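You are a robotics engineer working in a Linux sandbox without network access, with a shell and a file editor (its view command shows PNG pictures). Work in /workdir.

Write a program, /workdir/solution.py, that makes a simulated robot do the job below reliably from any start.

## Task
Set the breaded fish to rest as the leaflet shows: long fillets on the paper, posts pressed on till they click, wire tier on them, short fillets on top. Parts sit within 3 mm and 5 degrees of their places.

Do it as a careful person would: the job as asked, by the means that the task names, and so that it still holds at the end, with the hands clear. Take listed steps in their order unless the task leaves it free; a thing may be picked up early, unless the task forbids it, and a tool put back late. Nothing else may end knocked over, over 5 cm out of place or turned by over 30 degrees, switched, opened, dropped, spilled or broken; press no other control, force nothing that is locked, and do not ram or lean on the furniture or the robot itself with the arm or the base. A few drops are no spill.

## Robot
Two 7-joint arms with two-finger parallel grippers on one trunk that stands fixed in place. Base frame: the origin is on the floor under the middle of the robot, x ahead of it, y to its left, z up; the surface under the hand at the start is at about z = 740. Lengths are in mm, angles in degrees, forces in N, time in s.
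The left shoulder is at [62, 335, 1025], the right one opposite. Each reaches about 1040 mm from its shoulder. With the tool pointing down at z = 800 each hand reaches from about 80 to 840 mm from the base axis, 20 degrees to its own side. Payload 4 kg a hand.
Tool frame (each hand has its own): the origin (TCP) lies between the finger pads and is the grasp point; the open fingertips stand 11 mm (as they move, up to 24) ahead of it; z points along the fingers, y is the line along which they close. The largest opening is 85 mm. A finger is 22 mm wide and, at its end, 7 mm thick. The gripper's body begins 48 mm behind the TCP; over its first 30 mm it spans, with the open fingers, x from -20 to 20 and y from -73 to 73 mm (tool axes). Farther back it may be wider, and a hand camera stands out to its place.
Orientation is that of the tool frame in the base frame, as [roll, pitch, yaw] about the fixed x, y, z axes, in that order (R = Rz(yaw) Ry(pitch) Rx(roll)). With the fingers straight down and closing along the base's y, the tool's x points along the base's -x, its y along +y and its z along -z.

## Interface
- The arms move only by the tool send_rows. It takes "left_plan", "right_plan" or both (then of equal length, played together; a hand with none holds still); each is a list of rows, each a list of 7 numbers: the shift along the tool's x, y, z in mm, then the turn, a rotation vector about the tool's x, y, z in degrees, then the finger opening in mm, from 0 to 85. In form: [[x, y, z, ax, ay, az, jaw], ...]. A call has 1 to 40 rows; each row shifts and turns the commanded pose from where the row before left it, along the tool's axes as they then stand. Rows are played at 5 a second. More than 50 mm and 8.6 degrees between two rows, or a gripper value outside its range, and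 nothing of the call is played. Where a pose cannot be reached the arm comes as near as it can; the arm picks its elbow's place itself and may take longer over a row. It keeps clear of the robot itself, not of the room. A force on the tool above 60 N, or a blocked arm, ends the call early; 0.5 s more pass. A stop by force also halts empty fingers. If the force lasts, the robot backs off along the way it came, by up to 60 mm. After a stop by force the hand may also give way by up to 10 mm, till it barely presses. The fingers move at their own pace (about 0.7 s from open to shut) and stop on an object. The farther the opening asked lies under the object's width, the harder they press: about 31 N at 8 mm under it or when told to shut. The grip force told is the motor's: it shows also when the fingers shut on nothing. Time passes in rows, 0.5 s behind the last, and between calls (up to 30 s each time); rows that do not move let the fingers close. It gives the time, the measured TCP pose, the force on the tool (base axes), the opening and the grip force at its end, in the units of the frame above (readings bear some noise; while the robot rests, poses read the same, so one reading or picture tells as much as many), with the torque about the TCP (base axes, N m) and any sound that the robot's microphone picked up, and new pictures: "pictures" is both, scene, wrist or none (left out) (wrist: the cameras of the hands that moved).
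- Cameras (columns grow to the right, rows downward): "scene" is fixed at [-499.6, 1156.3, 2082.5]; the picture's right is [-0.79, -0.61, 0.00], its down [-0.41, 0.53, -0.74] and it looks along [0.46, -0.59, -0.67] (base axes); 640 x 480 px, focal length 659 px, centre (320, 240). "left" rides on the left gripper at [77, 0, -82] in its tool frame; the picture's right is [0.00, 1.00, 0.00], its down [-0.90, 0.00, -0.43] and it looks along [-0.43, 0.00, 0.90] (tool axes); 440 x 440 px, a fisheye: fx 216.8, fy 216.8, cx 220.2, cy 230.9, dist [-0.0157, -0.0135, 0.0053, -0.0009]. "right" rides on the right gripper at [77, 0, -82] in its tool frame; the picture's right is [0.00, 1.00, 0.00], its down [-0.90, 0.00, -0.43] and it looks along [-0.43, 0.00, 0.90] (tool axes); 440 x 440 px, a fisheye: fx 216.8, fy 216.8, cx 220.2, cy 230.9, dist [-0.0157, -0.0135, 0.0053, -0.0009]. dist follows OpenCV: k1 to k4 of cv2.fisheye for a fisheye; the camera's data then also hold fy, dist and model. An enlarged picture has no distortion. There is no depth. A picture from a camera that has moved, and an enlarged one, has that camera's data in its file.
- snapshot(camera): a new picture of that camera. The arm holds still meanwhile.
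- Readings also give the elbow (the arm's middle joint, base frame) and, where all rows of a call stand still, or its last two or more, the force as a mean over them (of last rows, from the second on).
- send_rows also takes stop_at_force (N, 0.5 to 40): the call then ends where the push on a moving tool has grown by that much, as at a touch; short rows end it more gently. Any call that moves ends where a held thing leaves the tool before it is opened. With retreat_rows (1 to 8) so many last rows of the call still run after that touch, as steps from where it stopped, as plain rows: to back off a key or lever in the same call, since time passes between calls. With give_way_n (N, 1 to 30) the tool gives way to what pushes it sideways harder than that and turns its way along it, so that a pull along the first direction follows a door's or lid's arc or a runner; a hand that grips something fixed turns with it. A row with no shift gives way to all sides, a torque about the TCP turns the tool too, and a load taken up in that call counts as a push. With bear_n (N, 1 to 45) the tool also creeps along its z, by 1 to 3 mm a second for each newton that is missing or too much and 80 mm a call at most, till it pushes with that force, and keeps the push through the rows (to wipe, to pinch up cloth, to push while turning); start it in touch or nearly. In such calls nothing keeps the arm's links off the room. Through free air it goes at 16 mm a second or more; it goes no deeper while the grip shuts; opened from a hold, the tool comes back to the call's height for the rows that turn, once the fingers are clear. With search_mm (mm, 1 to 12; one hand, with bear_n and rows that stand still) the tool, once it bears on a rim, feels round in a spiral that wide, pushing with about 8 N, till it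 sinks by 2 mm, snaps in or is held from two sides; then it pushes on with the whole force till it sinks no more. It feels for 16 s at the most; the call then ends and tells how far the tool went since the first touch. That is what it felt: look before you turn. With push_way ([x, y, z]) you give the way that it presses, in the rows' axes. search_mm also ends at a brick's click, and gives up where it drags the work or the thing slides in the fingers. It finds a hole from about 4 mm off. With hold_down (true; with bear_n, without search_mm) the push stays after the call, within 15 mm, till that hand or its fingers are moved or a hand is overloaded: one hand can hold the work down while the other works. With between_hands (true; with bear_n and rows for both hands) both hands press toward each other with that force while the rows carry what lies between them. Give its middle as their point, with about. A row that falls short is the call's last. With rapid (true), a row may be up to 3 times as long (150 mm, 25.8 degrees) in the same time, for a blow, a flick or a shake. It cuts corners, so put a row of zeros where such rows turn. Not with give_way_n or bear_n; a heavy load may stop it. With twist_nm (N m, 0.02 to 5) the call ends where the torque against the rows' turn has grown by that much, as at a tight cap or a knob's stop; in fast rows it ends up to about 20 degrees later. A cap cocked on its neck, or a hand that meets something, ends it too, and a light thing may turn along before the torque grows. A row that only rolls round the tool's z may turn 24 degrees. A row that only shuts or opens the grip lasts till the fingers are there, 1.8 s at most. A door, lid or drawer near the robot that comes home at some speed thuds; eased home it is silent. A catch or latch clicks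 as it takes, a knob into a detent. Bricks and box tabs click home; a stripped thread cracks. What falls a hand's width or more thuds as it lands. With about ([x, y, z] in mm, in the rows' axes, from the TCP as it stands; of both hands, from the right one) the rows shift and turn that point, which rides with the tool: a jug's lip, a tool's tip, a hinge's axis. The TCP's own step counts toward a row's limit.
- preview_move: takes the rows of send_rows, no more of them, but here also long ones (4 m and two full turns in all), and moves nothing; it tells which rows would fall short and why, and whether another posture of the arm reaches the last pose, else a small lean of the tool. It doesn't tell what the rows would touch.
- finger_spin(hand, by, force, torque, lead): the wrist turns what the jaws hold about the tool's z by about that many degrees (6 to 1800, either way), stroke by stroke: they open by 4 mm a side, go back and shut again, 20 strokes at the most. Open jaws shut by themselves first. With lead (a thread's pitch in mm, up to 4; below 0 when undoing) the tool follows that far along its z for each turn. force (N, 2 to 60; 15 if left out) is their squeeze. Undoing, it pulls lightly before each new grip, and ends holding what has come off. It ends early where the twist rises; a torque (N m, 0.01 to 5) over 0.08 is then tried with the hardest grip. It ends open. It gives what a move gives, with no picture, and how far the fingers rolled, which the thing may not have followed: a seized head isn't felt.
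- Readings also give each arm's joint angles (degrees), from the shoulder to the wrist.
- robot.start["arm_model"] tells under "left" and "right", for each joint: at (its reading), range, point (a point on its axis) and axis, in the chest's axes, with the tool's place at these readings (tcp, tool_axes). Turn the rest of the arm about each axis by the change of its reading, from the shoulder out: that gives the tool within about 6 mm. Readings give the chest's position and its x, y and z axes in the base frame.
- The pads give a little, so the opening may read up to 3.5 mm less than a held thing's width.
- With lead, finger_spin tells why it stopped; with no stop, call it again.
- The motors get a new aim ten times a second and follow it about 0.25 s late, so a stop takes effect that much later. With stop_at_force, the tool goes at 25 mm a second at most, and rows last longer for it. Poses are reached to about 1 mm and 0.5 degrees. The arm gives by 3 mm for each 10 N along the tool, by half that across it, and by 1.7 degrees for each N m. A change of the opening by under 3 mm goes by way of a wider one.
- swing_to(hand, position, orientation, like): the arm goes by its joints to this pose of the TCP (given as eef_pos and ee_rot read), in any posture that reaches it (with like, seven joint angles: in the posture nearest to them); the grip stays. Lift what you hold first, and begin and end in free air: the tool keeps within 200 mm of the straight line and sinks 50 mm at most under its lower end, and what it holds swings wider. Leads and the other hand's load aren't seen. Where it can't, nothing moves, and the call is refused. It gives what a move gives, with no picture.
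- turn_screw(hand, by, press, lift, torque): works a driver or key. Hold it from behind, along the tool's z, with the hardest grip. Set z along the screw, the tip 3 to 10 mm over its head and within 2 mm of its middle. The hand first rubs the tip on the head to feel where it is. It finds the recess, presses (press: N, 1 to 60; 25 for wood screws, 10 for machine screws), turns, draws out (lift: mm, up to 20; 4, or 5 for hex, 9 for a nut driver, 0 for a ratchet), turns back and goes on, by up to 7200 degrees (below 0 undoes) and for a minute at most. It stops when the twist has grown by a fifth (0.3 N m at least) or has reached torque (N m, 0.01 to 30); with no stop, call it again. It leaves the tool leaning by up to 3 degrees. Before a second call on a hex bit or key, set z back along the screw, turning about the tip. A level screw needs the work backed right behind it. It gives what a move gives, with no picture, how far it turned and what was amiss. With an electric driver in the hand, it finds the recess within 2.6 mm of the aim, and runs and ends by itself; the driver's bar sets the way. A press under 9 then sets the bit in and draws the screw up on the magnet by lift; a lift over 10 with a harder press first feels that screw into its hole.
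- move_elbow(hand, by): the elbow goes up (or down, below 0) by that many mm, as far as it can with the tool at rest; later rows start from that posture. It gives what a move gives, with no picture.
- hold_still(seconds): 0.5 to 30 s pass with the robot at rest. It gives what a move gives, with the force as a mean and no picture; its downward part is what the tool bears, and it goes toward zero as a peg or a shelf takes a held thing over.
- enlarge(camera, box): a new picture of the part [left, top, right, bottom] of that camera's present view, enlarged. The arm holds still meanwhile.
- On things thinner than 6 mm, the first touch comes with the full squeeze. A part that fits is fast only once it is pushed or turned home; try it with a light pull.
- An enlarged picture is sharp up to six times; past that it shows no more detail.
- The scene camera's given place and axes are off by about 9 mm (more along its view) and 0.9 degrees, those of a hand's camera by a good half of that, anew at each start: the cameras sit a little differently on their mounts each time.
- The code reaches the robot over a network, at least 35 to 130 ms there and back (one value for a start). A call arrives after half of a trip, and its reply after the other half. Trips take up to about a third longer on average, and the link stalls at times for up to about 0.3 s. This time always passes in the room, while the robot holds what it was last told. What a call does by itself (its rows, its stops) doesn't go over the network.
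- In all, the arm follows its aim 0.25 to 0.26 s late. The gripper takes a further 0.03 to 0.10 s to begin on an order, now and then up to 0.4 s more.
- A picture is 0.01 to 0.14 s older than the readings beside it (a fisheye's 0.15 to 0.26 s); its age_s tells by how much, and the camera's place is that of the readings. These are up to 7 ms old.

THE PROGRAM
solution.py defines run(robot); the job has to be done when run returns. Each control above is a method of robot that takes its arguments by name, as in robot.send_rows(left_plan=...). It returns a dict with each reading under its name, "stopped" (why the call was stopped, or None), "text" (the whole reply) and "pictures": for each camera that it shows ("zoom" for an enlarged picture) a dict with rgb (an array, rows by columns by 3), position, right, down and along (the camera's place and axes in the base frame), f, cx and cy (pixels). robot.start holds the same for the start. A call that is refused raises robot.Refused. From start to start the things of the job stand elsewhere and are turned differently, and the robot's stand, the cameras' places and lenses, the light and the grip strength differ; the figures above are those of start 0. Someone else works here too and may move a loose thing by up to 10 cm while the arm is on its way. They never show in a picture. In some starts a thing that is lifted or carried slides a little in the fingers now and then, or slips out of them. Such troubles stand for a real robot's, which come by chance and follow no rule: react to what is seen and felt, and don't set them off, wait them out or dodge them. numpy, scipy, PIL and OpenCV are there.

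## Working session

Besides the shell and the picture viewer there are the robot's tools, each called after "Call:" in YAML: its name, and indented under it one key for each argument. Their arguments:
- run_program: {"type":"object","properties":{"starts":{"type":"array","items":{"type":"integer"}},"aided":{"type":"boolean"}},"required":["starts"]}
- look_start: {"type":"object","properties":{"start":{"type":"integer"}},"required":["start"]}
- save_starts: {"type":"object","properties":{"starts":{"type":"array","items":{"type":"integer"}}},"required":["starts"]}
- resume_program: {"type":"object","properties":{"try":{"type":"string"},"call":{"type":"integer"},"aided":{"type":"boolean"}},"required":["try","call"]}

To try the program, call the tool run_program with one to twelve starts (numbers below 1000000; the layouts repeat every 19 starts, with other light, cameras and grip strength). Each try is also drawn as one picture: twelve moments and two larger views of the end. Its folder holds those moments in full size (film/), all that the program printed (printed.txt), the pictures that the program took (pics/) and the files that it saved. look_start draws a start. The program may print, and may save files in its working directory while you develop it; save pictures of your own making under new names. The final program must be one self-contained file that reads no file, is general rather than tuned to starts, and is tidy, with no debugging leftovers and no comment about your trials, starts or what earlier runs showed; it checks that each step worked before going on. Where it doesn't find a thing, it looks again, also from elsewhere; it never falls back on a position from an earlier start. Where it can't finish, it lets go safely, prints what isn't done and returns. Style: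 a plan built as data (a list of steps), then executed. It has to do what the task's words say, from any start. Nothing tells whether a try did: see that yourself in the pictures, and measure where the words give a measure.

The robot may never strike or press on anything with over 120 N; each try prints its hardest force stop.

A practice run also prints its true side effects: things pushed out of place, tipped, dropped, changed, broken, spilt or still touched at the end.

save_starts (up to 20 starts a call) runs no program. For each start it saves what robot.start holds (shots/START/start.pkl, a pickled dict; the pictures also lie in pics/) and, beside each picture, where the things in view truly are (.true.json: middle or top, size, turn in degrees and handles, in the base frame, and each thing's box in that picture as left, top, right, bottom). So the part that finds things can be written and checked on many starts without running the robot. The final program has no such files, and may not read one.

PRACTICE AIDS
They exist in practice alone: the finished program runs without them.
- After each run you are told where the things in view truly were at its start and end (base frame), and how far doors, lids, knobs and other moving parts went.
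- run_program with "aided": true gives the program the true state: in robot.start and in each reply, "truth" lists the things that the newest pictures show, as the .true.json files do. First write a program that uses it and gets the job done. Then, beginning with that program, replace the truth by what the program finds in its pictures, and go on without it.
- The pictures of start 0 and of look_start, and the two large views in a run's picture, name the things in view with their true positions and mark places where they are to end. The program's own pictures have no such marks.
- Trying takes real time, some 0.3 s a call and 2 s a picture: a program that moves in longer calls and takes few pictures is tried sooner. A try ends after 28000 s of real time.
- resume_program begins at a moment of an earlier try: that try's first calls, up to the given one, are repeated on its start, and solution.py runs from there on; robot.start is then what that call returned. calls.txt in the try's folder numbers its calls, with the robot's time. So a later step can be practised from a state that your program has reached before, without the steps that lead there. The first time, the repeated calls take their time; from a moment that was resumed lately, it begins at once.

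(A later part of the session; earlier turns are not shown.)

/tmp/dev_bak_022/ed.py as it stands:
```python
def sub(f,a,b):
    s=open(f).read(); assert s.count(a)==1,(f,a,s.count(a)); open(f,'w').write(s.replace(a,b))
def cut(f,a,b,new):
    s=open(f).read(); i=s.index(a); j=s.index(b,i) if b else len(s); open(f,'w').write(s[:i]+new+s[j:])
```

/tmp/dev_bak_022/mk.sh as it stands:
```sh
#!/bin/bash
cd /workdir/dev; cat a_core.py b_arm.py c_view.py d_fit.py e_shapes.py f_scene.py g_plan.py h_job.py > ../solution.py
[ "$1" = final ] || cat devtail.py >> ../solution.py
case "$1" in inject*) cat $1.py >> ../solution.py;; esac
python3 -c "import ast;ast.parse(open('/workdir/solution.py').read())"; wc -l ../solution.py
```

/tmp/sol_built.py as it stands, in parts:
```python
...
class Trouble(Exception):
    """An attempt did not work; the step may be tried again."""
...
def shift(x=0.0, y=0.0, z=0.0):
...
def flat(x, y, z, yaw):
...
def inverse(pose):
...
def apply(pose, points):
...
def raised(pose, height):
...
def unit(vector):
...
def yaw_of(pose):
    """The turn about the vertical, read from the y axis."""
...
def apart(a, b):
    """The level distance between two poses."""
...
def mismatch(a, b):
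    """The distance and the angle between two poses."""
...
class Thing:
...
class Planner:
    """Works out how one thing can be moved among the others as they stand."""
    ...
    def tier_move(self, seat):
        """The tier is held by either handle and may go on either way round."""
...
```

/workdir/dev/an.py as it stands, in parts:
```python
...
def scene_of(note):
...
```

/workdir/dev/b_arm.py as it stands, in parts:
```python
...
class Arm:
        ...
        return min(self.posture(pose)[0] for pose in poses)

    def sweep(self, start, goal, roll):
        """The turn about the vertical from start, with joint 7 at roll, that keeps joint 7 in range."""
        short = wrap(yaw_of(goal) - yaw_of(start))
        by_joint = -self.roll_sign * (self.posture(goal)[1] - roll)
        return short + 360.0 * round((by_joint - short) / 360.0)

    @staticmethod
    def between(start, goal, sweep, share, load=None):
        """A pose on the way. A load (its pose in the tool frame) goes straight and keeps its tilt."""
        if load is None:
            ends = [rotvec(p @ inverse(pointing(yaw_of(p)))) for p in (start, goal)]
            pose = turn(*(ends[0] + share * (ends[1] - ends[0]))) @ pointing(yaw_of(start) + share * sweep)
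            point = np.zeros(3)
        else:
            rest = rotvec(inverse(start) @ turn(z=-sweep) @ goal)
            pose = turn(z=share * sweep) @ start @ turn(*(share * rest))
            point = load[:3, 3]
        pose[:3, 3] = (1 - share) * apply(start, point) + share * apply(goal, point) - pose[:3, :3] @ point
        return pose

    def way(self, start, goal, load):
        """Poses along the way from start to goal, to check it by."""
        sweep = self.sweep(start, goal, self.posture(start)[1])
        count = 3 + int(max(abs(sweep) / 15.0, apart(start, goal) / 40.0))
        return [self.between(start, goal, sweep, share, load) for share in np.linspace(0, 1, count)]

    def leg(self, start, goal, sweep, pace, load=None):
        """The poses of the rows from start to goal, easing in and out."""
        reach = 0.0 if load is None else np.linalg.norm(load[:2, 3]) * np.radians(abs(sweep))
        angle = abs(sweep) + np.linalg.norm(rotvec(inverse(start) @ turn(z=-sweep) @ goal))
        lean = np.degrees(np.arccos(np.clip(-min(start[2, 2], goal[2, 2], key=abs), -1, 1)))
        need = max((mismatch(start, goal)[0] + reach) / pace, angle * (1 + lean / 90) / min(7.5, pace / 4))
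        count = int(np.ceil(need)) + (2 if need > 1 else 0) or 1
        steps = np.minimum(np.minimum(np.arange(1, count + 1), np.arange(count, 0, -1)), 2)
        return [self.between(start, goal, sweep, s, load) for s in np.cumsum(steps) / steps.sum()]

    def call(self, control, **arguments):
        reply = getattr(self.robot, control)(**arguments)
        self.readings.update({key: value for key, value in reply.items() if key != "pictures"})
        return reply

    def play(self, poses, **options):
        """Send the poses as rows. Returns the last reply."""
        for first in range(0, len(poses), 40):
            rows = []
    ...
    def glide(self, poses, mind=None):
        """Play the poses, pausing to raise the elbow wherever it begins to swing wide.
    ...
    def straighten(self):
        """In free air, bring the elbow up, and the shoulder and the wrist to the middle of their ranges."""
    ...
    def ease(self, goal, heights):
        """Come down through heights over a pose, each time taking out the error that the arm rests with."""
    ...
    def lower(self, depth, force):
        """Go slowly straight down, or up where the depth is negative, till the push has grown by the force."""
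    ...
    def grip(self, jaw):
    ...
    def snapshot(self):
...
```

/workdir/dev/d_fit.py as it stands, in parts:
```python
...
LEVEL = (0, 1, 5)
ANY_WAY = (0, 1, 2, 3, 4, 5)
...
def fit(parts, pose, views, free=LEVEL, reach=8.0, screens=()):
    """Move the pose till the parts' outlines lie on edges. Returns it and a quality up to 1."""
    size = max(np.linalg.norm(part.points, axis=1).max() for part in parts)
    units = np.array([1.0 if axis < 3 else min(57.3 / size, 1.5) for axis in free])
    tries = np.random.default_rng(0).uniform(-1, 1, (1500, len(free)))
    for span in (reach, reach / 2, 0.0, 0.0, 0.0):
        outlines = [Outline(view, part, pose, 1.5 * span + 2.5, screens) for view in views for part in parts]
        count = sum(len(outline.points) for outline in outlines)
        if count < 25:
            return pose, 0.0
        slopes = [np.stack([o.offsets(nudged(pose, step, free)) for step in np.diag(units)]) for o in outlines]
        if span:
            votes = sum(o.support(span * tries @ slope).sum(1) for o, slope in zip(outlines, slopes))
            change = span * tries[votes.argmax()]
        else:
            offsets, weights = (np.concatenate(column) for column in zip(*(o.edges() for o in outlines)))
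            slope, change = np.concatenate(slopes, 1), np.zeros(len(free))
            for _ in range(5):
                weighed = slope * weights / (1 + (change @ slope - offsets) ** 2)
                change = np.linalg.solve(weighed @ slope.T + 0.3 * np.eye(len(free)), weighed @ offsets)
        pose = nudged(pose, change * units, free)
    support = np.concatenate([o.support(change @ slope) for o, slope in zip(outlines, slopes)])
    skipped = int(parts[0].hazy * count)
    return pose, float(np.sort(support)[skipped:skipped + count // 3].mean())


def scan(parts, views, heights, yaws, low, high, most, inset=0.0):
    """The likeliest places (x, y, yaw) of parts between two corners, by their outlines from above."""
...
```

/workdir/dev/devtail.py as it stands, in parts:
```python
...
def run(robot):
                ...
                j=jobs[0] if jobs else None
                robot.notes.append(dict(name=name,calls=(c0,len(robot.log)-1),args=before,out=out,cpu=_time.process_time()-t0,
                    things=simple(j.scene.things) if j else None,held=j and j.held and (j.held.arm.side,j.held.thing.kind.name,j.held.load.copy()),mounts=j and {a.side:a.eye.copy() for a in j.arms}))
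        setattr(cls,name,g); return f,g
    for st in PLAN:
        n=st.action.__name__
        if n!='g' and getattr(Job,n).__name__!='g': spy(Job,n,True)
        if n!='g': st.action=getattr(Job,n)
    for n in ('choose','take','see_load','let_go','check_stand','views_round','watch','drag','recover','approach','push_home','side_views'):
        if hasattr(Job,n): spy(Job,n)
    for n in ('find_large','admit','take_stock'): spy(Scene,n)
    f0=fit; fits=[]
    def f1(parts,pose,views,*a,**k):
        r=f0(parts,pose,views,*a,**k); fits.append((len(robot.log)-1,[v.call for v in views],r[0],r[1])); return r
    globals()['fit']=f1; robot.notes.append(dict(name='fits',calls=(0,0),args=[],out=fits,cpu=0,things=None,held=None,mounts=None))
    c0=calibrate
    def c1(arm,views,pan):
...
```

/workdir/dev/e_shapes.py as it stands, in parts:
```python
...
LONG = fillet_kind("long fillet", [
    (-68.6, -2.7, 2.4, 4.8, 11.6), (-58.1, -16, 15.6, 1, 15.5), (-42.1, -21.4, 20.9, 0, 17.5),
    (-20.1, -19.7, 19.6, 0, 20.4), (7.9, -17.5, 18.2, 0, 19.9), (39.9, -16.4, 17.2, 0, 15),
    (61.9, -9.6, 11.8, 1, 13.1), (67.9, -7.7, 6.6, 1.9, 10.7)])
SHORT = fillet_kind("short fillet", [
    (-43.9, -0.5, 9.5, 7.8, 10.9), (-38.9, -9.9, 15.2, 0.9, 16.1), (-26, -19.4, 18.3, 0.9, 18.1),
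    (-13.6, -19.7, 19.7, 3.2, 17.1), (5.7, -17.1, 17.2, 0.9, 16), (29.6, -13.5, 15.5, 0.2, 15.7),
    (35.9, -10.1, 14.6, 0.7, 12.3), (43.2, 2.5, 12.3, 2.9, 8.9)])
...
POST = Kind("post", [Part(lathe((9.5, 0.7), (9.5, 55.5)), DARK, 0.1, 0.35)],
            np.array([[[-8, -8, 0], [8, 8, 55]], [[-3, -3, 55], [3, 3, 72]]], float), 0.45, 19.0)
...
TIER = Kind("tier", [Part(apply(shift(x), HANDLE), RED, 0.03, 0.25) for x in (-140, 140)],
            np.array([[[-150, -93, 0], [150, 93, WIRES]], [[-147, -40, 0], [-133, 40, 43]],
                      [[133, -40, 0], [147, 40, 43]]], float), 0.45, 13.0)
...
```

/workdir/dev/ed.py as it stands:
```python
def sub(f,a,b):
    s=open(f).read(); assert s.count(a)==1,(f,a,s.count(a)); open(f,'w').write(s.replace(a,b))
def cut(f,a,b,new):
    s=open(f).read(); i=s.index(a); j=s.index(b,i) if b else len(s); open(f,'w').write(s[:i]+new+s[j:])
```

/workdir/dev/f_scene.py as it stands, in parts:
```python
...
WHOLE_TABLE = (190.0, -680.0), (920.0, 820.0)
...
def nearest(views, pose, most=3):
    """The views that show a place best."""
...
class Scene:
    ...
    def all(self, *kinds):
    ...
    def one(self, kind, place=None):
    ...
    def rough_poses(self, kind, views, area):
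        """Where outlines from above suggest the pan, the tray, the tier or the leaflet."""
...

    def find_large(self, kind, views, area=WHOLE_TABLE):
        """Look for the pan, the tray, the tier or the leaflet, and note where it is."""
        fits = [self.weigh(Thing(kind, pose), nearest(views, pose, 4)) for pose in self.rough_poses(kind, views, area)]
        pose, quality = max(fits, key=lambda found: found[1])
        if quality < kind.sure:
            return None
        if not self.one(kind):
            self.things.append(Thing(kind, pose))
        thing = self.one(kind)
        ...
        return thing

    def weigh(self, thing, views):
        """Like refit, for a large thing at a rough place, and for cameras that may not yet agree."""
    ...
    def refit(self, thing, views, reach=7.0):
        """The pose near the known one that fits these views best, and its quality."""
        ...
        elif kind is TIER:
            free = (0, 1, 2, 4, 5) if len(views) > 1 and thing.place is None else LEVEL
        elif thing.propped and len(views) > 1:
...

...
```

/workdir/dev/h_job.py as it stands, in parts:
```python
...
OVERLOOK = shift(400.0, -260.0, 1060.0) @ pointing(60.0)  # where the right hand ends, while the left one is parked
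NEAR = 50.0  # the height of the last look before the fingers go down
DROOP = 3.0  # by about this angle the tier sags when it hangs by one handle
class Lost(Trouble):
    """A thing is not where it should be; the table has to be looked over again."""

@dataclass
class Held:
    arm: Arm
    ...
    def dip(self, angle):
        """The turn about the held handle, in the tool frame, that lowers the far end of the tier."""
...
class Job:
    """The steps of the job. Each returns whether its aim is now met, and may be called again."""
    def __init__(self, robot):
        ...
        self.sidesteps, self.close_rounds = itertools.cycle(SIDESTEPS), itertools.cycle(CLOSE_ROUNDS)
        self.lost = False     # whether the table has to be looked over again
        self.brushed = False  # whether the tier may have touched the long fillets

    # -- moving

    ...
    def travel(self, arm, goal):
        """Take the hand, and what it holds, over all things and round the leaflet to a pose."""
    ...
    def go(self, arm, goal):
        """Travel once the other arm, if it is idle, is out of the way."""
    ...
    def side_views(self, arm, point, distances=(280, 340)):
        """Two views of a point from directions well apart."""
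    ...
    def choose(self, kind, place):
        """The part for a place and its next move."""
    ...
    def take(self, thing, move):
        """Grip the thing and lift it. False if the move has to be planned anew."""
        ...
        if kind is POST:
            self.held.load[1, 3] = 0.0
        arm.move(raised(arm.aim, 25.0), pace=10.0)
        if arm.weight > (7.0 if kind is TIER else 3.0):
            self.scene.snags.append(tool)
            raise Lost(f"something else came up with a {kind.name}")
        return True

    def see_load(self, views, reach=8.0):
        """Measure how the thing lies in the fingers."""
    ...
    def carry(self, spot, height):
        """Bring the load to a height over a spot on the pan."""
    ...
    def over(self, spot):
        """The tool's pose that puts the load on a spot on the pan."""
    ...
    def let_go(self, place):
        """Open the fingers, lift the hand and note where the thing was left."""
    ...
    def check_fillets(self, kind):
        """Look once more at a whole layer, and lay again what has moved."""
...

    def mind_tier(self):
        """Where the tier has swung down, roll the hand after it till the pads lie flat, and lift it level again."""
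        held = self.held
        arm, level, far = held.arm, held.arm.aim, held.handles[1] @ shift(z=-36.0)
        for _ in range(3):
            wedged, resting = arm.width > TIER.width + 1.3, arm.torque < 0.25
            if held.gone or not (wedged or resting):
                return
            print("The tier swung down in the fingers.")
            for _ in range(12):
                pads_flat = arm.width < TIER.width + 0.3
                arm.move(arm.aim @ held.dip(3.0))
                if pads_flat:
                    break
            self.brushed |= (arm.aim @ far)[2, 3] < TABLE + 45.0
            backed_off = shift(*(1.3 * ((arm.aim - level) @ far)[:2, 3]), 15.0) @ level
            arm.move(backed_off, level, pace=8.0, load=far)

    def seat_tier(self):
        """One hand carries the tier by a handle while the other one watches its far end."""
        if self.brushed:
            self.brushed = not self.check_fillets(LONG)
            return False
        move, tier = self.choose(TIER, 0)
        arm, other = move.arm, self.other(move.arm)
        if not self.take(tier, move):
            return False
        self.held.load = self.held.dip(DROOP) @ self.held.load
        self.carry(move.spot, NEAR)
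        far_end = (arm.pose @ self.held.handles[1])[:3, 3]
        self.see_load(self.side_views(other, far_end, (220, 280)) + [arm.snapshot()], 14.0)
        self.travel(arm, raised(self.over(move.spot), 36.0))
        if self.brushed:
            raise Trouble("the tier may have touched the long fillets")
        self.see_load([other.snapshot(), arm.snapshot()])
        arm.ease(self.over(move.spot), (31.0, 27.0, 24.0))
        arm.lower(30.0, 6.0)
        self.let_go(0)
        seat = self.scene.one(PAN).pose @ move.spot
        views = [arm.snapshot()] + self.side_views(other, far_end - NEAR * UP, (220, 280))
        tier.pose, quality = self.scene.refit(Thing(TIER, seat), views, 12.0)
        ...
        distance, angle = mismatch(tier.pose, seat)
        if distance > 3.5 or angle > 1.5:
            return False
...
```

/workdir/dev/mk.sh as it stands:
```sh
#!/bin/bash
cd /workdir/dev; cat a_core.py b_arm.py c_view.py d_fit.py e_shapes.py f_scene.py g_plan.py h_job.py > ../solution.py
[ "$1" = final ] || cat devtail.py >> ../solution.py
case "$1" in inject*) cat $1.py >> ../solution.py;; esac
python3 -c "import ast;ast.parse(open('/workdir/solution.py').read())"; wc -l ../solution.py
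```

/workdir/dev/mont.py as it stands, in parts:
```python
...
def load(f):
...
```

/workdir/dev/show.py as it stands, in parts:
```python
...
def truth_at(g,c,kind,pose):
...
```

```bash
cd /workdir/dev; export OMP_NUM_THREADS=1 OPENBLAS_NUM_THREADS=1; sed -i '/F=\[m for/d' t_roll.py; (timeout 550 python3 -u t_roll.py '01[79]*' > /tmp/a.txt &  timeout 550 python3 -u t_roll.py '02[02]*' > /tmp/b.txt; wait); cat /tmp/a.txt /tmp/b.txt | sed 's/_start/_/; s/err //g; s/  */ /g' | cut -c1-170
```

```text
020_221 453 3 old [-0.2 -1.9] [-0.4 1.6 0. ] -179.5 tilt 6/2 | new [-5.4 -2.1] [-0.5 0.3 -0.5] -179.4 tilt 6/6 0.79
020_221 499 3 old [-0.2 -1.8] [ 0.2 -0.4 -0.6] 179.7 tilt 2/2 | new [-0.5 -1.8] [ 0.2 -0.5 -0.6] 179.7 tilt 2/2 0.79
020_221 544 3 old [-0.2 -1.8] [0.2 0. 0.2] -179.9 tilt 2/2 | new [-0.4 -1.8] [ 0.2 -0. 0.2] -179.8 tilt 2/2 0.78
020_221 588 3 old [-0.2 -1.6] [-0.1 0.6 -0.6] -180.0 tilt 2/2 | new [-0.2 -1.6] [-0.1 0.6 -0.6] -180.0 tilt 2/2 0.77
020_224 339 3 old [-0.1 -1.6] [ 0.6 0.6 -0. ] -0.4 tilt 3/2 | new [-2.4 -1.6] [ 0.6 0. -0.1] -0.4 tilt 3/3 0.73bash:  4556 Killed                     timeout 550 python3 -u t_roll.py '02[02]*' > /tmp/b.txt
```

```bash
cd /workdir/dev; export OMP_NUM_THREADS=1 OPENBLAS_NUM_THREADS=1; free -g | head -2; for r in $(ls ../runs | grep -E '^(017|020|022)'); do timeout 100 python3 -u t_roll.py $r 2>&1 | tail -12; done | sed 's/_start/_/; s/err //g; s/  */ /g' | cut -c1-170
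```

```text
               total        used        free      shared  buff/cache   available
Mem:               3           0           3           0           0           3
017_119 471 3 old [ 0. -1.2] [-0.3 0.3 -0.1] -179.5 tilt 1/1 | new [-0.8 -1.2] [-0.3 0.1 -0.1] -179.5 tilt 1/1 0.75
017_119 474 2 old [-0.2 -0.1] [-0. 0.6 0.4] -179.6 | new [-1.1 -0.2] [-0.1 0.4 0.3] -179.6 tilt 0/1 0.65
020_221 453 3 old [-0.2 -1.9] [-0.4 1.6 0. ] -179.5 tilt 6/2 | new [-5.4 -2.1] [-0.5 0.3 -0.5] -179.4 tilt 6/6 0.79
020_221 499 3 old [-0.2 -1.8] [ 0.2 -0.4 -0.6] 179.7 tilt 2/2 | new [-0.5 -1.8] [ 0.2 -0.5 -0.6] 179.7 tilt 2/2 0.79
020_221 544 3 old [-0.2 -1.8] [0.2 0. 0.2] -179.9 tilt 2/2 | new [-0.4 -1.8] [ 0.2 -0. 0.2] -179.8 tilt 2/2 0.78
020_221 588 3 old [-0.2 -1.6] [-0.1 0.6 -0.6] -180.0 tilt 2/2 | new [-0.2 -1.6] [-0.1 0.6 -0.6] -180.0 tilt 2/2 0.77
020_224 339 3 old [-0.1 -1.6] [ 0.6 0.6 -0. ] -0.4 tilt 3/2 | new [-2.4 -1.6] [ 0.6 0. -0.1] -0.4 tilt 3/3 0.73
020_232 406 3 old [-0.1 0.7] [-0. 0.5 0.1] -0.0 tilt 1/1 | new [-1.5 0.7] [-0. 0.1 0.1] -0.0 tilt 1/2 0.73
020_232 512 3 old [0.1 1.4] [ 0.6 0.1 -0. ] 0.5 tilt 1/1 | new [-0.4 1.4] [ 0.6 -0. -0. ] 0.5 tilt 1/1 0.74
020_233 422 3 old [ 0.3 -2.3] [ 0. -0.4 -0.2] -179.6 tilt 3/2 | new [ 2.1 -2.3] [ 0. 0. -0.1] -179.7 tilt 3/3 0.77
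020_234 360 3 old [-0. -1.2] [ 0. 1.1 -0.5] 0.1 tilt 3/1 | new [-2.4 -1.2] [ 0. 0.5 -0.5] 0.1 tilt 3/3 0.76
020_91 344 3 old [ 0.3 -0.9] [-0.2 -1.2 -0. ] 0.2 tilt 3/1 | new [ 2.3 -1. ] [-0.3 -0.4 -0.3] 0.3 tilt 3/3 0.7
022_221 348 3 old [0.1 1.5] [-0.7 -1.5 -1.2] -179.5 tilt 6/2 | new [4.6 1.5] [-0.7 -0.5 -0.8] -179.5 tilt 6/5 0.73
022_221 441 3 old [-0.2 2. ] [-0.1 0.2 -1.2] -179.6 tilt 2/2 | new [0.6 2. ] [-0.1 0.4 -1.2] -179.6 tilt 2/2 0.72
022_230 453 3 old [0. 0.8] [-0.1 0.3 0.6] -180.0 tilt 1/1 | new [0.6 0.8] [-0.1 0.6 0.6] 180.0 tilt 1/1 0.74
022_230 532 3 old [-0.1 1. ] [0. 0.2 0.1] 179.6 tilt 1/1 | new [0. 1.] [0. 0.3 0.1] 179.6 tilt 1/1 0.74
022_231 398 3 old [ 0.3 -1.9] [0.1 0.1 0.8] 179.6 tilt 2/2 | new [-0.3 -1.9] [ 0.1 -0.1 0.8] 179.6 tilt 2/2 0.75
022_231 537 3 old [-0.2 -1.8] [ 0.1 0.6 -0.2] -179.9 tilt 2/2 | new [-1. -1.8] [ 0.1 0.4 -0.1] -179.9 tilt 2/2 0.76
022_231 579 3 old [0.3 2.3] [ 0.2 0.7 -1.2] 179.4 tilt 2/2 | new [0.8 2.3] [ 0.2 0.8 -1.2] 179.4 tilt 2/2 0.76
022_234 334 3 old [-0.1 -1.7] [-0.3 0.1 0.1] -0.4 tilt 3/2 | new [-2.2 -1.7] [-0.4 -0.3 0.1] -0.3 tilt 3/3 0.75
022_234 473 3 old [-0.1 0.9] [-0.2 0. 0.5] 0.1 tilt 1/1 | new [-0.8 1. ] [-0.2 -0.1 0.5] 0.1 tilt 1/1 0.77
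022_241 369 3 old [-0.2 1.1] [-0.1 -0.9 0.4] 0.3 tilt 1/1 | new [-0.2 1.1] [-0.1 -0.9 0.4] 0.3 tilt 1/1 0.76
022_241 506 3 old [0.1 1.7] [-0.1 -0.3 0.4] 0.2 tilt 2/2 | new [0.2 1.7] [-0.1 -0.3 0.4] 0.2 tilt 2/2 0.76
022_91 552 3 old [-0.2 1.3] [ 0.3 0.6 -0.1] 0.4 tilt 1/1 | new [-0.6 1.3] [0.2 0.4 0. ] 0.4 tilt 1/1 0.75
022_91 590 3 old [0.1 1. ] [0.2 1.5 0.3] -0.2 tilt 6/1 | new [-4.1 1. ] [0.2 0.2 0.1] -0.1 tilt 6/4 0.75
022_91 631 3 old [-0. 0.9] [ 0. 1. -0.1] 0.2 tilt 6/1 | new [-4.3 1. ] [ 0. -0.3 -0.5] 0.2 tilt 6/4 0.74
022_91 679 3 old [0.2 0.2] [0.2 7.2 2.1] -0.5 tilt 22/0 | new [-8.6 1. ] [0.4 4.8 1.1] -0.5 tilt 22/9 0.62
022_91 751 3 old [-0.2 -0.3] [-0.6 -2.2 0.2] -179.7 tilt 7/0 | new [ 4.8 -0.6] [-0.8 -0.7 -0.6] -179.7 tilt 7/5 0.75
022_91 798 3 old [ 0.2 -0.1] [-0.3 -2.1 0.1] -178.4 tilt 22/0 | new [ 8.3 -1.3] [ 0.3 -4.2 0.3] -179.9 tilt 22/8 0.62
022_91 837 3 old [ 0.1 -2.7] [-0.4 -4.4 -4.6] -179.7 tilt 20/3 | new [10.7 -1. ] [ 0.5 -3.3 0.3] 179.4 tilt 20/11 0.68
022_91 879 3 old [-0.1 -0.3] [ 0.3 -3.4 0.4] -179.7 tilt 19/0 | new [ 8.3 -1.8] [-0.2 -1.7 -2.2] 179.9 tilt 19/8 0.69
022_91 919 3 old [ 0.1 -0.3] [-0.2 -3.6 1.7] -179.8 tilt 18/0 | new [10.6 -1.5] [-0.9 -1. -1.5] 179.8 tilt 18/11 0.71
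022_91 958 3 old [ 0.1 -2.7] [-0.7 -3.1 -5.5] -179.2 tilt 20/3 | new [11.5 -1.5] [ 0.1 -1.7 -0.2] 180.0 tilt 20/12 0.71
022_91 1030 3 old [-0.1 -0.5] [-0.1 -2.5 0.8] 179.6 tilt 8/1 | new [ 4.9 -0.9] [-0.3 -1. -0.2] 179.6 tilt 8/5 0.75
022_91 1070 3 old [ 0.1 -0.4] [ 0.4 -6.3 2.2] 179.5 tilt 22/0 | new [ 8.7 -1.2] [ 0.2 -4. 1.2] 179.4 tilt 22/9 0.61
```

```bash
cd /workdir/dev; export OMP_NUM_THREADS=1 OPENBLAS_NUM_THREADS=1; cat > t_sl2.py <<'E'
import glob,pickle,sys,numpy as np
for f in sorted(glob.glob('/workdir/runs/*/log.pkl')):
    name=f.split('/')[-2]
    if name[:3] not in sys.argv[1:]: continue
    L=pickle.load(open(f,'rb')); g={}; out=[]
    for i,(n,k,r,tag) in enumerate(L):
        for s in ('left','right'):
            if s+'_plan' in k:
                w=r[s+'_grip_width']; jaw=k[s+'_plan'][-1][6]
                if len(k[s+'_plan'])==1 and w>jaw+5 and w>8 and s not in g: g[s]=(r['time'],np.array(r[s+'_eef_pos']),w)
                if 'left the tool' in (r['stopped'] or '') and s in g:
                    d=np.array(r[s+'_eef_pos'])-g[s][1]; out.append(f"[w{g[s][2]:.0f} +{r['time']-g[s][0]:.0f}s d{np.hypot(*d[:2]):.0f} z{d[2]:.0f}]")
                if s in g and (jaw>g[s][2] or 'left the tool' in (r['stopped'] or '')): g.pop(s)
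    print(name,*out)
E
timeout 550 python3 -u t_sl2.py 014 015 016 017 020 022; cat ../runs/018*/printed.txt | grep -v 'set to rest' | cut -c1-150
```

```text
014_start51
014_start57
014_start58 [w39 +10s d419 z115]
014_start65
015_start58 [w40 +2s d1 z25] [w40 +2s d2 z24]
015_start65
015_start71
015_start74
015_start79
015_start80
015_start82
015_start91
016_start100
016_start102 [w13 +3s d1 z25] [w13 +4s d27 z127]
016_start103
016_start104
016_start105
016_start106 [w38 +5s d43 z90]
016_start108
016_start111
016_start112 [w40 +4s d3 z60]
016_start113
016_start95
016_start96
017_start104
017_start114
017_start116
017_start118
017_start119 [w39 +2s d0 z25] [w39 +2s d1 z25]
017_start122 [w38 +3s d1 z23]
017_start127 [w38 +5s d54 z91]
017_start129
020_start221 [w13 +85s d314 z121]
020_start224
020_start230 [w13 +61s d147 z134]
020_start231 [w13 +70s d337 z130]
020_start232
020_start233 [w13 +9s d0 z98]
020_start234 [w13 +157s d11 z132]
020_start91 [w40 +5s d14 z128] [w35 +16s d415 z116]
022_start221
022_start230
022_start231
022_start234
022_start240 [w19 +6s d212 z100]
022_start241 [w13 +8s d1 z110]
022_start242
022_start91 [w12 +10s d1 z130]
lay long fillet 4 on the paper: the right arm was stopped: stopped in row 7 (right hand): the held thing left the tool; the commanded pose is now the 
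lay long fillet 4 on the paper: the right arm was stopped: stopped in row 10 (right hand): the held thing left the tool; the commanded pose is now the
lay long fillet 4 on the paper: the right arm was stopped: stopped in row 8 (right hand): the held thing left the tool; the commanded pose is now the 
lay short fillet 2 on the tier: the right arm was stopped: stopped in row 38 (right hand): the held thing left the tool; the commanded pose is now the
lay short fillet 3 on the tier: the right arm was stopped: stopped in row 2 (right hand): the held thing left the tool; the commanded pose is now the 
lay long fillet 4 on the paper: the right arm was stopped: stopped in row 7 (right hand): the held thing left the tool; the commanded pose is now the 
lay short fillet 3 on the tier: the right arm was stopped: stopped in row 7 (right hand): the held thing left the tool; the commanded pose is now the 
```

```bash
cd /workdir/dev; export OMP_NUM_THREADS=1 OPENBLAS_NUM_THREADS=1; python3 - <<'E'
from ed import *
sub('d_fit.py','''    size = max(np.linalg.norm(part.points, axis=1).max() for part in parts)
    units = np.array([1.0 if axis < 3 else min(57.3 / size, 1.5) for axis in free])
''','''    points = np.concatenate([part.points for part in parts])
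    levers = np.linalg.norm(np.cross(points[:, None], np.eye(3)), axis=2).max(0)
    units = np.append(np.ones(3), np.minimum(57.3 / levers, 1.5))[list(free)]
''')
sub('f_scene.py','free = (0, 1, 2, 4, 5) if len(views) > 1 and thing.place is None else LEVEL','free = ANY_WAY if len(views) > 1 and thing.place is None else LEVEL')
sub('f_scene.py','''    def find_large(self, kind, views, area=WHOLE_TABLE):
        """Look for the pan, the tray, the tier or the leaflet, and note where it is."""
        fits = [self.weigh(Thing(kind, pose), nearest(views, pose, 4)) for pose in self.rough_poses(kind, views, area)]
        pose, quality = max(fits, key=lambda found: found[1])
        if quality < kind.sure:
            return None
''','''    @staticmethod
    def askew_poses(views, area):
        """Where its two handles, found one by one, suggest a tier that does not lie level."""
        parts, handles = [replace(TIER.parts[0], points=HANDLE - 36.0 * UP)], []
        for height in TABLE + np.arange(30.0, 150.0, 16.0):
            for x, y, yaw in scan(parts, views, [height], range(0, 180, 10), *area, 3):
                pose = flat(x, y, height, yaw)
                for reach in (14.0, 7.0):
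                    pose, quality = fit(parts, pose, nearest(views, pose, 4), (0, 1, 2, 3, 5), reach)
                handles += [pose] * (quality > TIER.sure)
        for a, b in itertools.combinations(handles, 2):
            if abs(mismatch(a, b)[0] - 280.0) < 10.0:
                along = unit((b - a)[:3, 3])
                normal = unit(np.cross(along, a[:3, 1] + b[:3, 1] * np.sign(a[:, 1] @ b[:, 1])))
                normal *= np.sign(normal[2])
                pose = (a + b) / 2
                pose[:3, :3] = np.stack([along, np.cross(normal, along), normal], 1)
                yield pose @ shift(z=-36.0)

    def find_large(self, kind, views, area=WHOLE_TABLE):
        """Look for the pan, the tray, the tier or the leaflet, and note where it is."""
        def best(poses):
            fits = [self.weigh(Thing(kind, pose), nearest(views, pose, 4)) for pose in poses]
            return max(fits, key=lambda found: found[1], default=(None, 0.0))

        pose, quality = best(self.rough_poses(kind, views, area))
        if quality < kind.sure and kind is TIER:
            pose, quality = best(self.askew_poses(views, area))
        if quality < kind.sure:
            return None
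''')
sub('h_job.py','if distance > 3.5 or angle > 1.5:','if distance > 3.5 or angle > 2.5:')
E
cat > t_askew.py <<'E'
from show import *
g=load(sys.argv[1]); lo=int(sys.argv[2]); cnt=0
for n in g.notes:
    if n['name']=='take_stock' and n['calls'][1]>lo and cnt<int(sys.argv[3]):
        cnt+=1; views=[g.by[v[1]] for v in n['args'][0]]; sc=scene_of(n); had=sc.one(TIER); sc.things=[t for t in sc.things if t.kind is not TIER]
        t0=time.time(); P=list(sc.askew_poses(views,WHOLE_TABLE)); t1=time.time()-t0
        W=sorted([sc.weigh(Thing(TIER,p),nearest(views,p,4)) for p in P],key=lambda f:-f[1])
        t=sc.find_large(TIER,views)
        print(g.name,n['calls'][1],len(views),'had',bool(had),'pairs',len(P),f'{t1:.0f}s',[(round(q,2),truth_at(g,n['calls'][1]-8,TIER,p)) for p,q in W[:1]],'| found',t and truth_at(g,n['calls'][1]-8,TIER,t.pose), t and apply(t.pose,[0,0,21.5]).round(),[(x['centre'],x['tilt']) for v in views for x in v.truth if 'tier' in x['name']][:1])
E
timeout 170 python3 -u t_askew.py 020_start231 345 3; timeout 170 python3 -u t_askew.py 019_start224 300 3;  timeout 170 python3 -u t_askew.py 022_start91 690 3
```

```text
020_start231 385 10 had False pairs 8 12s [(0.69, 'err [ 0.3  0.  -0.7] -179.5 tilt 13/13')] | found err [ 0.3  0.  -0.7] -179.5 tilt 13/13 [565.  74. 813.] [([565.0, 74.0, 814.0], 13)]
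020_start231 427 30 had False pairs 24 27s [(0.76, 'err [ 0.3  0.1 -1.2] -179.4 tilt 13/13')] | found err [ 0.3  0.1 -1.2] -179.4 tilt 13/13 [565.  74. 813.] [([565.0, 74.0, 814.0], 13)]
020_start231 468 10 had False pairs 6 12s [(0.7, 'err [ 0.4  0.4 -0.2] 179.9 tilt 12/12')] | found err [ 0.4  0.4 -0.2] 179.9 tilt 12/12 [563.  74. 813.] [([563.0, 74.0, 813.0], 12)]
019_start224 478 10 had False pairs 74 11s [(0.72, 'err [ 0.1  0.4 -0.5] 179.8 tilt 15/15')] | found err [ 0.1  0.4 -0.5] 179.8 tilt 15/15 [594. 170. 806.] [([594.0, 170.0, 807.0], 15)]
022_start91 732 10 had True pairs 140 11s [(0.71, 'err [ 1.2  0.  -5. ] 179.1 tilt 12/12')] | found err [ 0.3 -0.3  0.7] 179.2 tilt 12/12 [609. 153. 813.] [([609.0, 153.0, 812.0], 12)]
022_start91 1011 10 had True pairs 143 12s [(0.72, 'err [ 1.1 -0.4 -2.3] 179.4 tilt 12/11')] | found err [ 0.7 -0.   0.7] 179.1 tilt 12/12 [609. 148. 812.] [([609.0, 149.0, 811.0], 12)]
```

```bash
cd /workdir/dev; export OMP_NUM_THREADS=1 OPENBLAS_NUM_THREADS=1; python3 - <<'E'
from ed import *
sub('f_scene.py','''                handles += [pose] * (quality > TIER.sure)
''','''                if quality > TIER.sure and all(mismatch(pose, handle)[0] > 4.0 for handle in handles):
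                    handles.append(pose)
''')
sub('h_job.py','''        self.lost = False     # whether the table has to be looked over again
        self.brushed = False  # whether the tier may have touched the long fillets
''','''        self.lost = False     # whether the table has to be looked over again
        self.brushed = False  # whether the tier may have moved the pan or the long fillets
        self.shelf = None     # where the tier lay before it was first taken
''')
cut('h_job.py','    def mind_tier(self):','@dataclass\nclass Step','''    def mind_tier(self):
        """Where the tier has swung down, roll the hand after it till the pads lie flat, and lift it level again."""
        held, swings = self.held, 0
        arm, level, far = held.arm, held.arm.aim, held.handles[1] @ shift(z=-36.0)
        while swings < 3 and not held.gone and (arm.width > TIER.width + 1.3 or arm.torque < 0.25):
            swings += 1
            for _ in range(12):
                pads_flat = arm.width < TIER.width + 0.3
                arm.move(arm.aim @ held.dip(3.0))
                if pads_flat:
                    break
            backed_off = shift(*(1.3 * ((arm.aim - level) @ far)[:2, 3]), 15.0) @ level
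            arm.move(backed_off, level, pace=8.0, load=far)
        if swings:
            raise Trouble("the tier swung down in the fingers")

    def uncover(self):
        """Check the pan and the long fillets again, after taking the tier back if it lies over them."""
        pan, tier = self.scene.one(PAN), self.scene.one(TIER)
        if not tier:
            raise Lost("the tier is not in sight")
        if apart(tier.pose, pan.pose) > 250.0:
            self.brushed = not self.check_fillets(LONG)
            return
        move = Planner(self.scene, self.arms, tier).tier_move(inverse(pan.pose) @ self.shelf)
        self.brushed = bool(move)
        if move and self.take(tier, move):
            tier.pose = pan.pose @ move.spot
            self.put_back()

    def seat_tier(self):
        """One hand carries the tier by a handle while the other one watches its far end."""
        if self.brushed:
            self.uncover()
            return False
        move, tier = self.choose(TIER, 0)
        arm, other, seat = move.arm, self.other(move.arm), self.scene.one(PAN).pose @ move.spot
        self.shelf = tier.pose if self.shelf is None else self.shelf
        if not self.take(tier, move):
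            return False
        self.brushed = True
        self.carry(move.spot, NEAR)
        far_end = (arm.pose @ self.held.handles[1])[:3, 3]
        self.see_load(self.side_views(other, far_end, (220, 280)) + [arm.snapshot()], 14.0)
        self.travel(arm, raised(self.over(move.spot), 36.0))
        self.see_load([other.snapshot(), arm.snapshot()])
        arm.ease(self.over(move.spot), (31.0, 27.0, 24.0))
        arm.lower(30.0, 6.0)
        self.let_go(None)
        views = [arm.snapshot()] + self.side_views(other, far_end - NEAR * UP, (220, 280))
        tier.pose, quality = self.scene.refit(Thing(TIER, seat), views, 12.0)
        distance, angle = mismatch(tier.pose, seat)
        if quality < TIER.sure or distance > 3.5 or angle > 2.5:
            raise Lost("the tier does not sit on the posts")
        tier.pose, tier.place = flat(*tier.pose[:2, 3], seat[2, 3], yaw_of(tier.pose)), 0
        return True

    # -- ending and recovering

    def hands_clear(self):
        self.go(self.arms[0], OVERLOOK)
        return True

    def put_back(self):
        """Set what is held down where it came from, or, if the way there fails, where the hand is."""
        held, self.lost = self.held, True
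        for _ in range(4):
            if not held.gone:
                with suppress(Trouble, held.arm.robot.Refused):
                    self.go(held.arm, raised(held.thing.pose, 25.0) @ inverse(held.load))
                    break
        if not held.gone:
            held.arm.lower(held.arm.pose[2, 3] - TABLE - 15.0, 4.0)
            self.let_go(None)
        self.held = None

    def recover(self):
        """Put back what is held, open the fingers and lift the hands."""
        if self.held:
            self.put_back()
        for arm in self.arms:
            if arm.pose[2, 3] < self.scene.ceiling + 25.0:
                arm.grip(arm.width + 8.0 * (arm.jaw < arm.width - 3.0))
                arm.move(raised(arm.aim, self.scene.ceiling + 30.0 - arm.pose[2, 3]), pace=20.0)
            if arm.flipped:
                arm.move(raised(arm.aim, 80.0))
                arm.straighten()


''')
sub('h_job.py','''            self.held.load[1, 3] = 0.0
''','''            self.held.load[1, 3] = 0.0
        if kind is TIER:
            self.held.load = self.held.dip(DROOP) @ self.held.load
''')
E
git diff 2>/dev/null | head -0; grep -n "self.lost" h_job.py
```

```text
49:        self.lost = False     # whether the table has to be looked over again
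184:        self.lost = False
504:        held, self.lost = self.held, True
```

```bash
cd /workdir/dev; export OMP_NUM_THREADS=1 OPENBLAS_NUM_THREADS=1; python3 - <<'E'
from ed import *
sub('h_job.py','''        held, self.lost = self.held, True
''','''        held = self.held
''')
sub('h_job.py','''        if not held.gone:
            held.arm.lower(held.arm.pose[2, 3] - TABLE - 15.0, 4.0)
            self.let_go(None)
        self.held = None
''','''        if held.gone:
            self.lost, self.held = True, None
        else:
            held.arm.lower(held.arm.pose[2, 3] - TABLE - 15.0, 4.0)
            self.let_go(None)
''')
sub('h_job.py','''        if apart(tier.pose, pan.pose) > 250.0:
''','''        if apart(tier.pose, pan.pose) > 250.0 or apart(tier.pose, self.shelf) < 40.0:
''')
E
cat inject.py; timeout 500 python3 -u t_plan.py
```

```text
# ======== development only: drops on purpose
_carry=Job.carry; _count={}
def _drop(self,spot,height):
    kind=self.held.thing.kind; arm=self.held.arm
    if not hasattr(self,'rng'):
        self.rng=np.random.default_rng(int(abs(arm.robot.start['left_eef_pos'][0]*977+arm.robot.start['right_eef_pos'][1]*131+arm.robot.start['pictures']['left']['f']*1e4)))
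        self.when={k:int(self.rng.integers(1,5)) for k in (LONG,SHORT)}; self.when[TIER]=self.when[POST]=0
    if arm.pose[2,3]-self.held.thing.pose[2,3]<90 and apart(arm.pose@self.held.load,self.held.thing.pose)<8 and self.held.thing.place is None:
        _count[kind]=_count.get(kind,0)+1
        if _count[kind]==self.when[kind]:
            share=self.rng.uniform(.1,.9); goal=raised(self.over(spot),height); glide=arm.glide
            def cutshort(poses):
                glide(poses[:max(1,int(len(poses)*share))])
                print('DROP',kind.name,(arm.pose@self.held.load)[:3,3].round(),'call',len(arm.robot.log))
                jaw=arm.jaw; arm.grip(kind.width+8); arm.play([arm.aim]*3); arm.grip(jaw); arm.play([arm.aim]*3)
                raise Trouble('dropped on purpose')
            arm.glide=cutshort
            try: self.go(arm,goal)
            finally: del arm.glide
    return _carry(self,spot,height)
Job.carry=_drop
0 r r r D[0, -25]r | l r r l12 | l swing 11 | r14 r14 D[12, 22]r14 D[0, 25]l | 20
1 l26 r14 r14 rj47a-13 | l l r12 l22 | l swing -106 | l l r14 r | 11
2 r r D[-22, 12]r D[-6, -24]r | l r l r | l swing 41 | r r r NONE | 20
3 r r r r | l l r r | l swing -82 | l r rj52 D[-12, -22]r | 10
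4 r14a-17 r14 r rj47 | l l l12 l12 | l swing -8 | l l r r | 8
5 r r r r | l r l l | l swing 95 | r r r D[6, 24]r14 | 10
6 r14 r r D[0, -45]r | l l l l | l swing 20 | l r r r | 11
7 r14 r r rj47a21 | l r l12 l | l swing 18 | l r r D[0, -45]r | 10
8 l14 l14a24 r14 r14j47 | l l r12 l | l swing -90 | l l r14j52 D[0, 45]l | 16
9 r14 r14 r rj47 | l l r lj30 | l swing 88 | l lj52 r r | 7
10 r14 r r r | l r r22 l | l swing -85 | l14j47 r r rj47 | 7
11 r r r D[18, 18]r | l r r l12j34 | l swing 87 | r r r r | 9
12 r r rj52 D[-22, -39]r | l l r l | l swing -62 | r r D[0, -25]r D[6, 24]r14 | 21
13 r r r r | l l l lj30 | l swing 34 | r r r r | 5
14 l14 ra9 r D[-12, -22]r | r22 l l l | l swing 6 | l14 r14 r14j47a16 D[0, -100]r | 18
15 la-13 r14 ra-13 rj47 | l l l l | l swing -61 | rlj52 r14j47a9 ra-16 D[25, 0]r | 19
16 r r r r | l l l l | l swing 13 | r r r14 D[-7, -24]r | 13
17 r rj52 r D[-12, -43]r | r35j36 r r12 l | l swing -62 | l r D[18, 18]r D[0, 140]r | 22
18 la-13 r r r | l l r r | l swing 48 | l r r r | 7
```

```bash
cd /workdir/dev; cat > inject3.py <<'E'

# ======== development only: drops the tier near the pan, or a post, on purpose
_carry=Job.carry; _count={}
def _drop(self,spot,height):
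    kind=self.held.thing.kind; arm=self.held.arm
    if not hasattr(self,'rng'):
        self.rng=np.random.default_rng(int(abs(arm.robot.start['left_eef_pos'][0]*977+arm.robot.start['right_eef_pos'][1]*131+arm.robot.start['pictures']['left']['f']*1e4)))
        self.when={LONG:0,SHORT:0,TIER:0,POST:0}
        if self.rng.random()<.5: self.when[TIER]=1
        else: self.when[POST]=int(self.rng.integers(1,5))
    if arm.pose[2,3]-self.held.thing.pose[2,3]<90 and apart(arm.pose@self.held.load,self.held.thing.pose)<8 and self.held.thing.place is None:
        _count[kind]=_count.get(kind,0)+1
        if _count[kind]==self.when[kind]:
            share=self.rng.uniform(.45,1.0); goal=raised(self.over(spot),height); glide=arm.glide
            def cutshort(poses,mind=None):
                glide(poses[:max(1,int(len(poses)*share))])
                print('DROP',kind.name,(arm.pose@self.held.load)[:3,3].round(),'call',len(arm.robot.log))
                jaw=arm.jaw; arm.grip(kind.width+14); arm.play([arm.aim]*3); arm.grip(jaw); arm.play([arm.aim]*3)
                raise Trouble('dropped on purpose')
            arm.glide=cutshort
            try: self.go(arm,goal)
            finally: del arm.glide
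    return _carry(self,spot,height)
Job.carry=_drop
E
sed -i "s/'push_home','side_views')/'push_home','side_views','uncover','put_back')/" devtail.py; ./mk.sh inject3
```

```text
1879 ../solution.py
```

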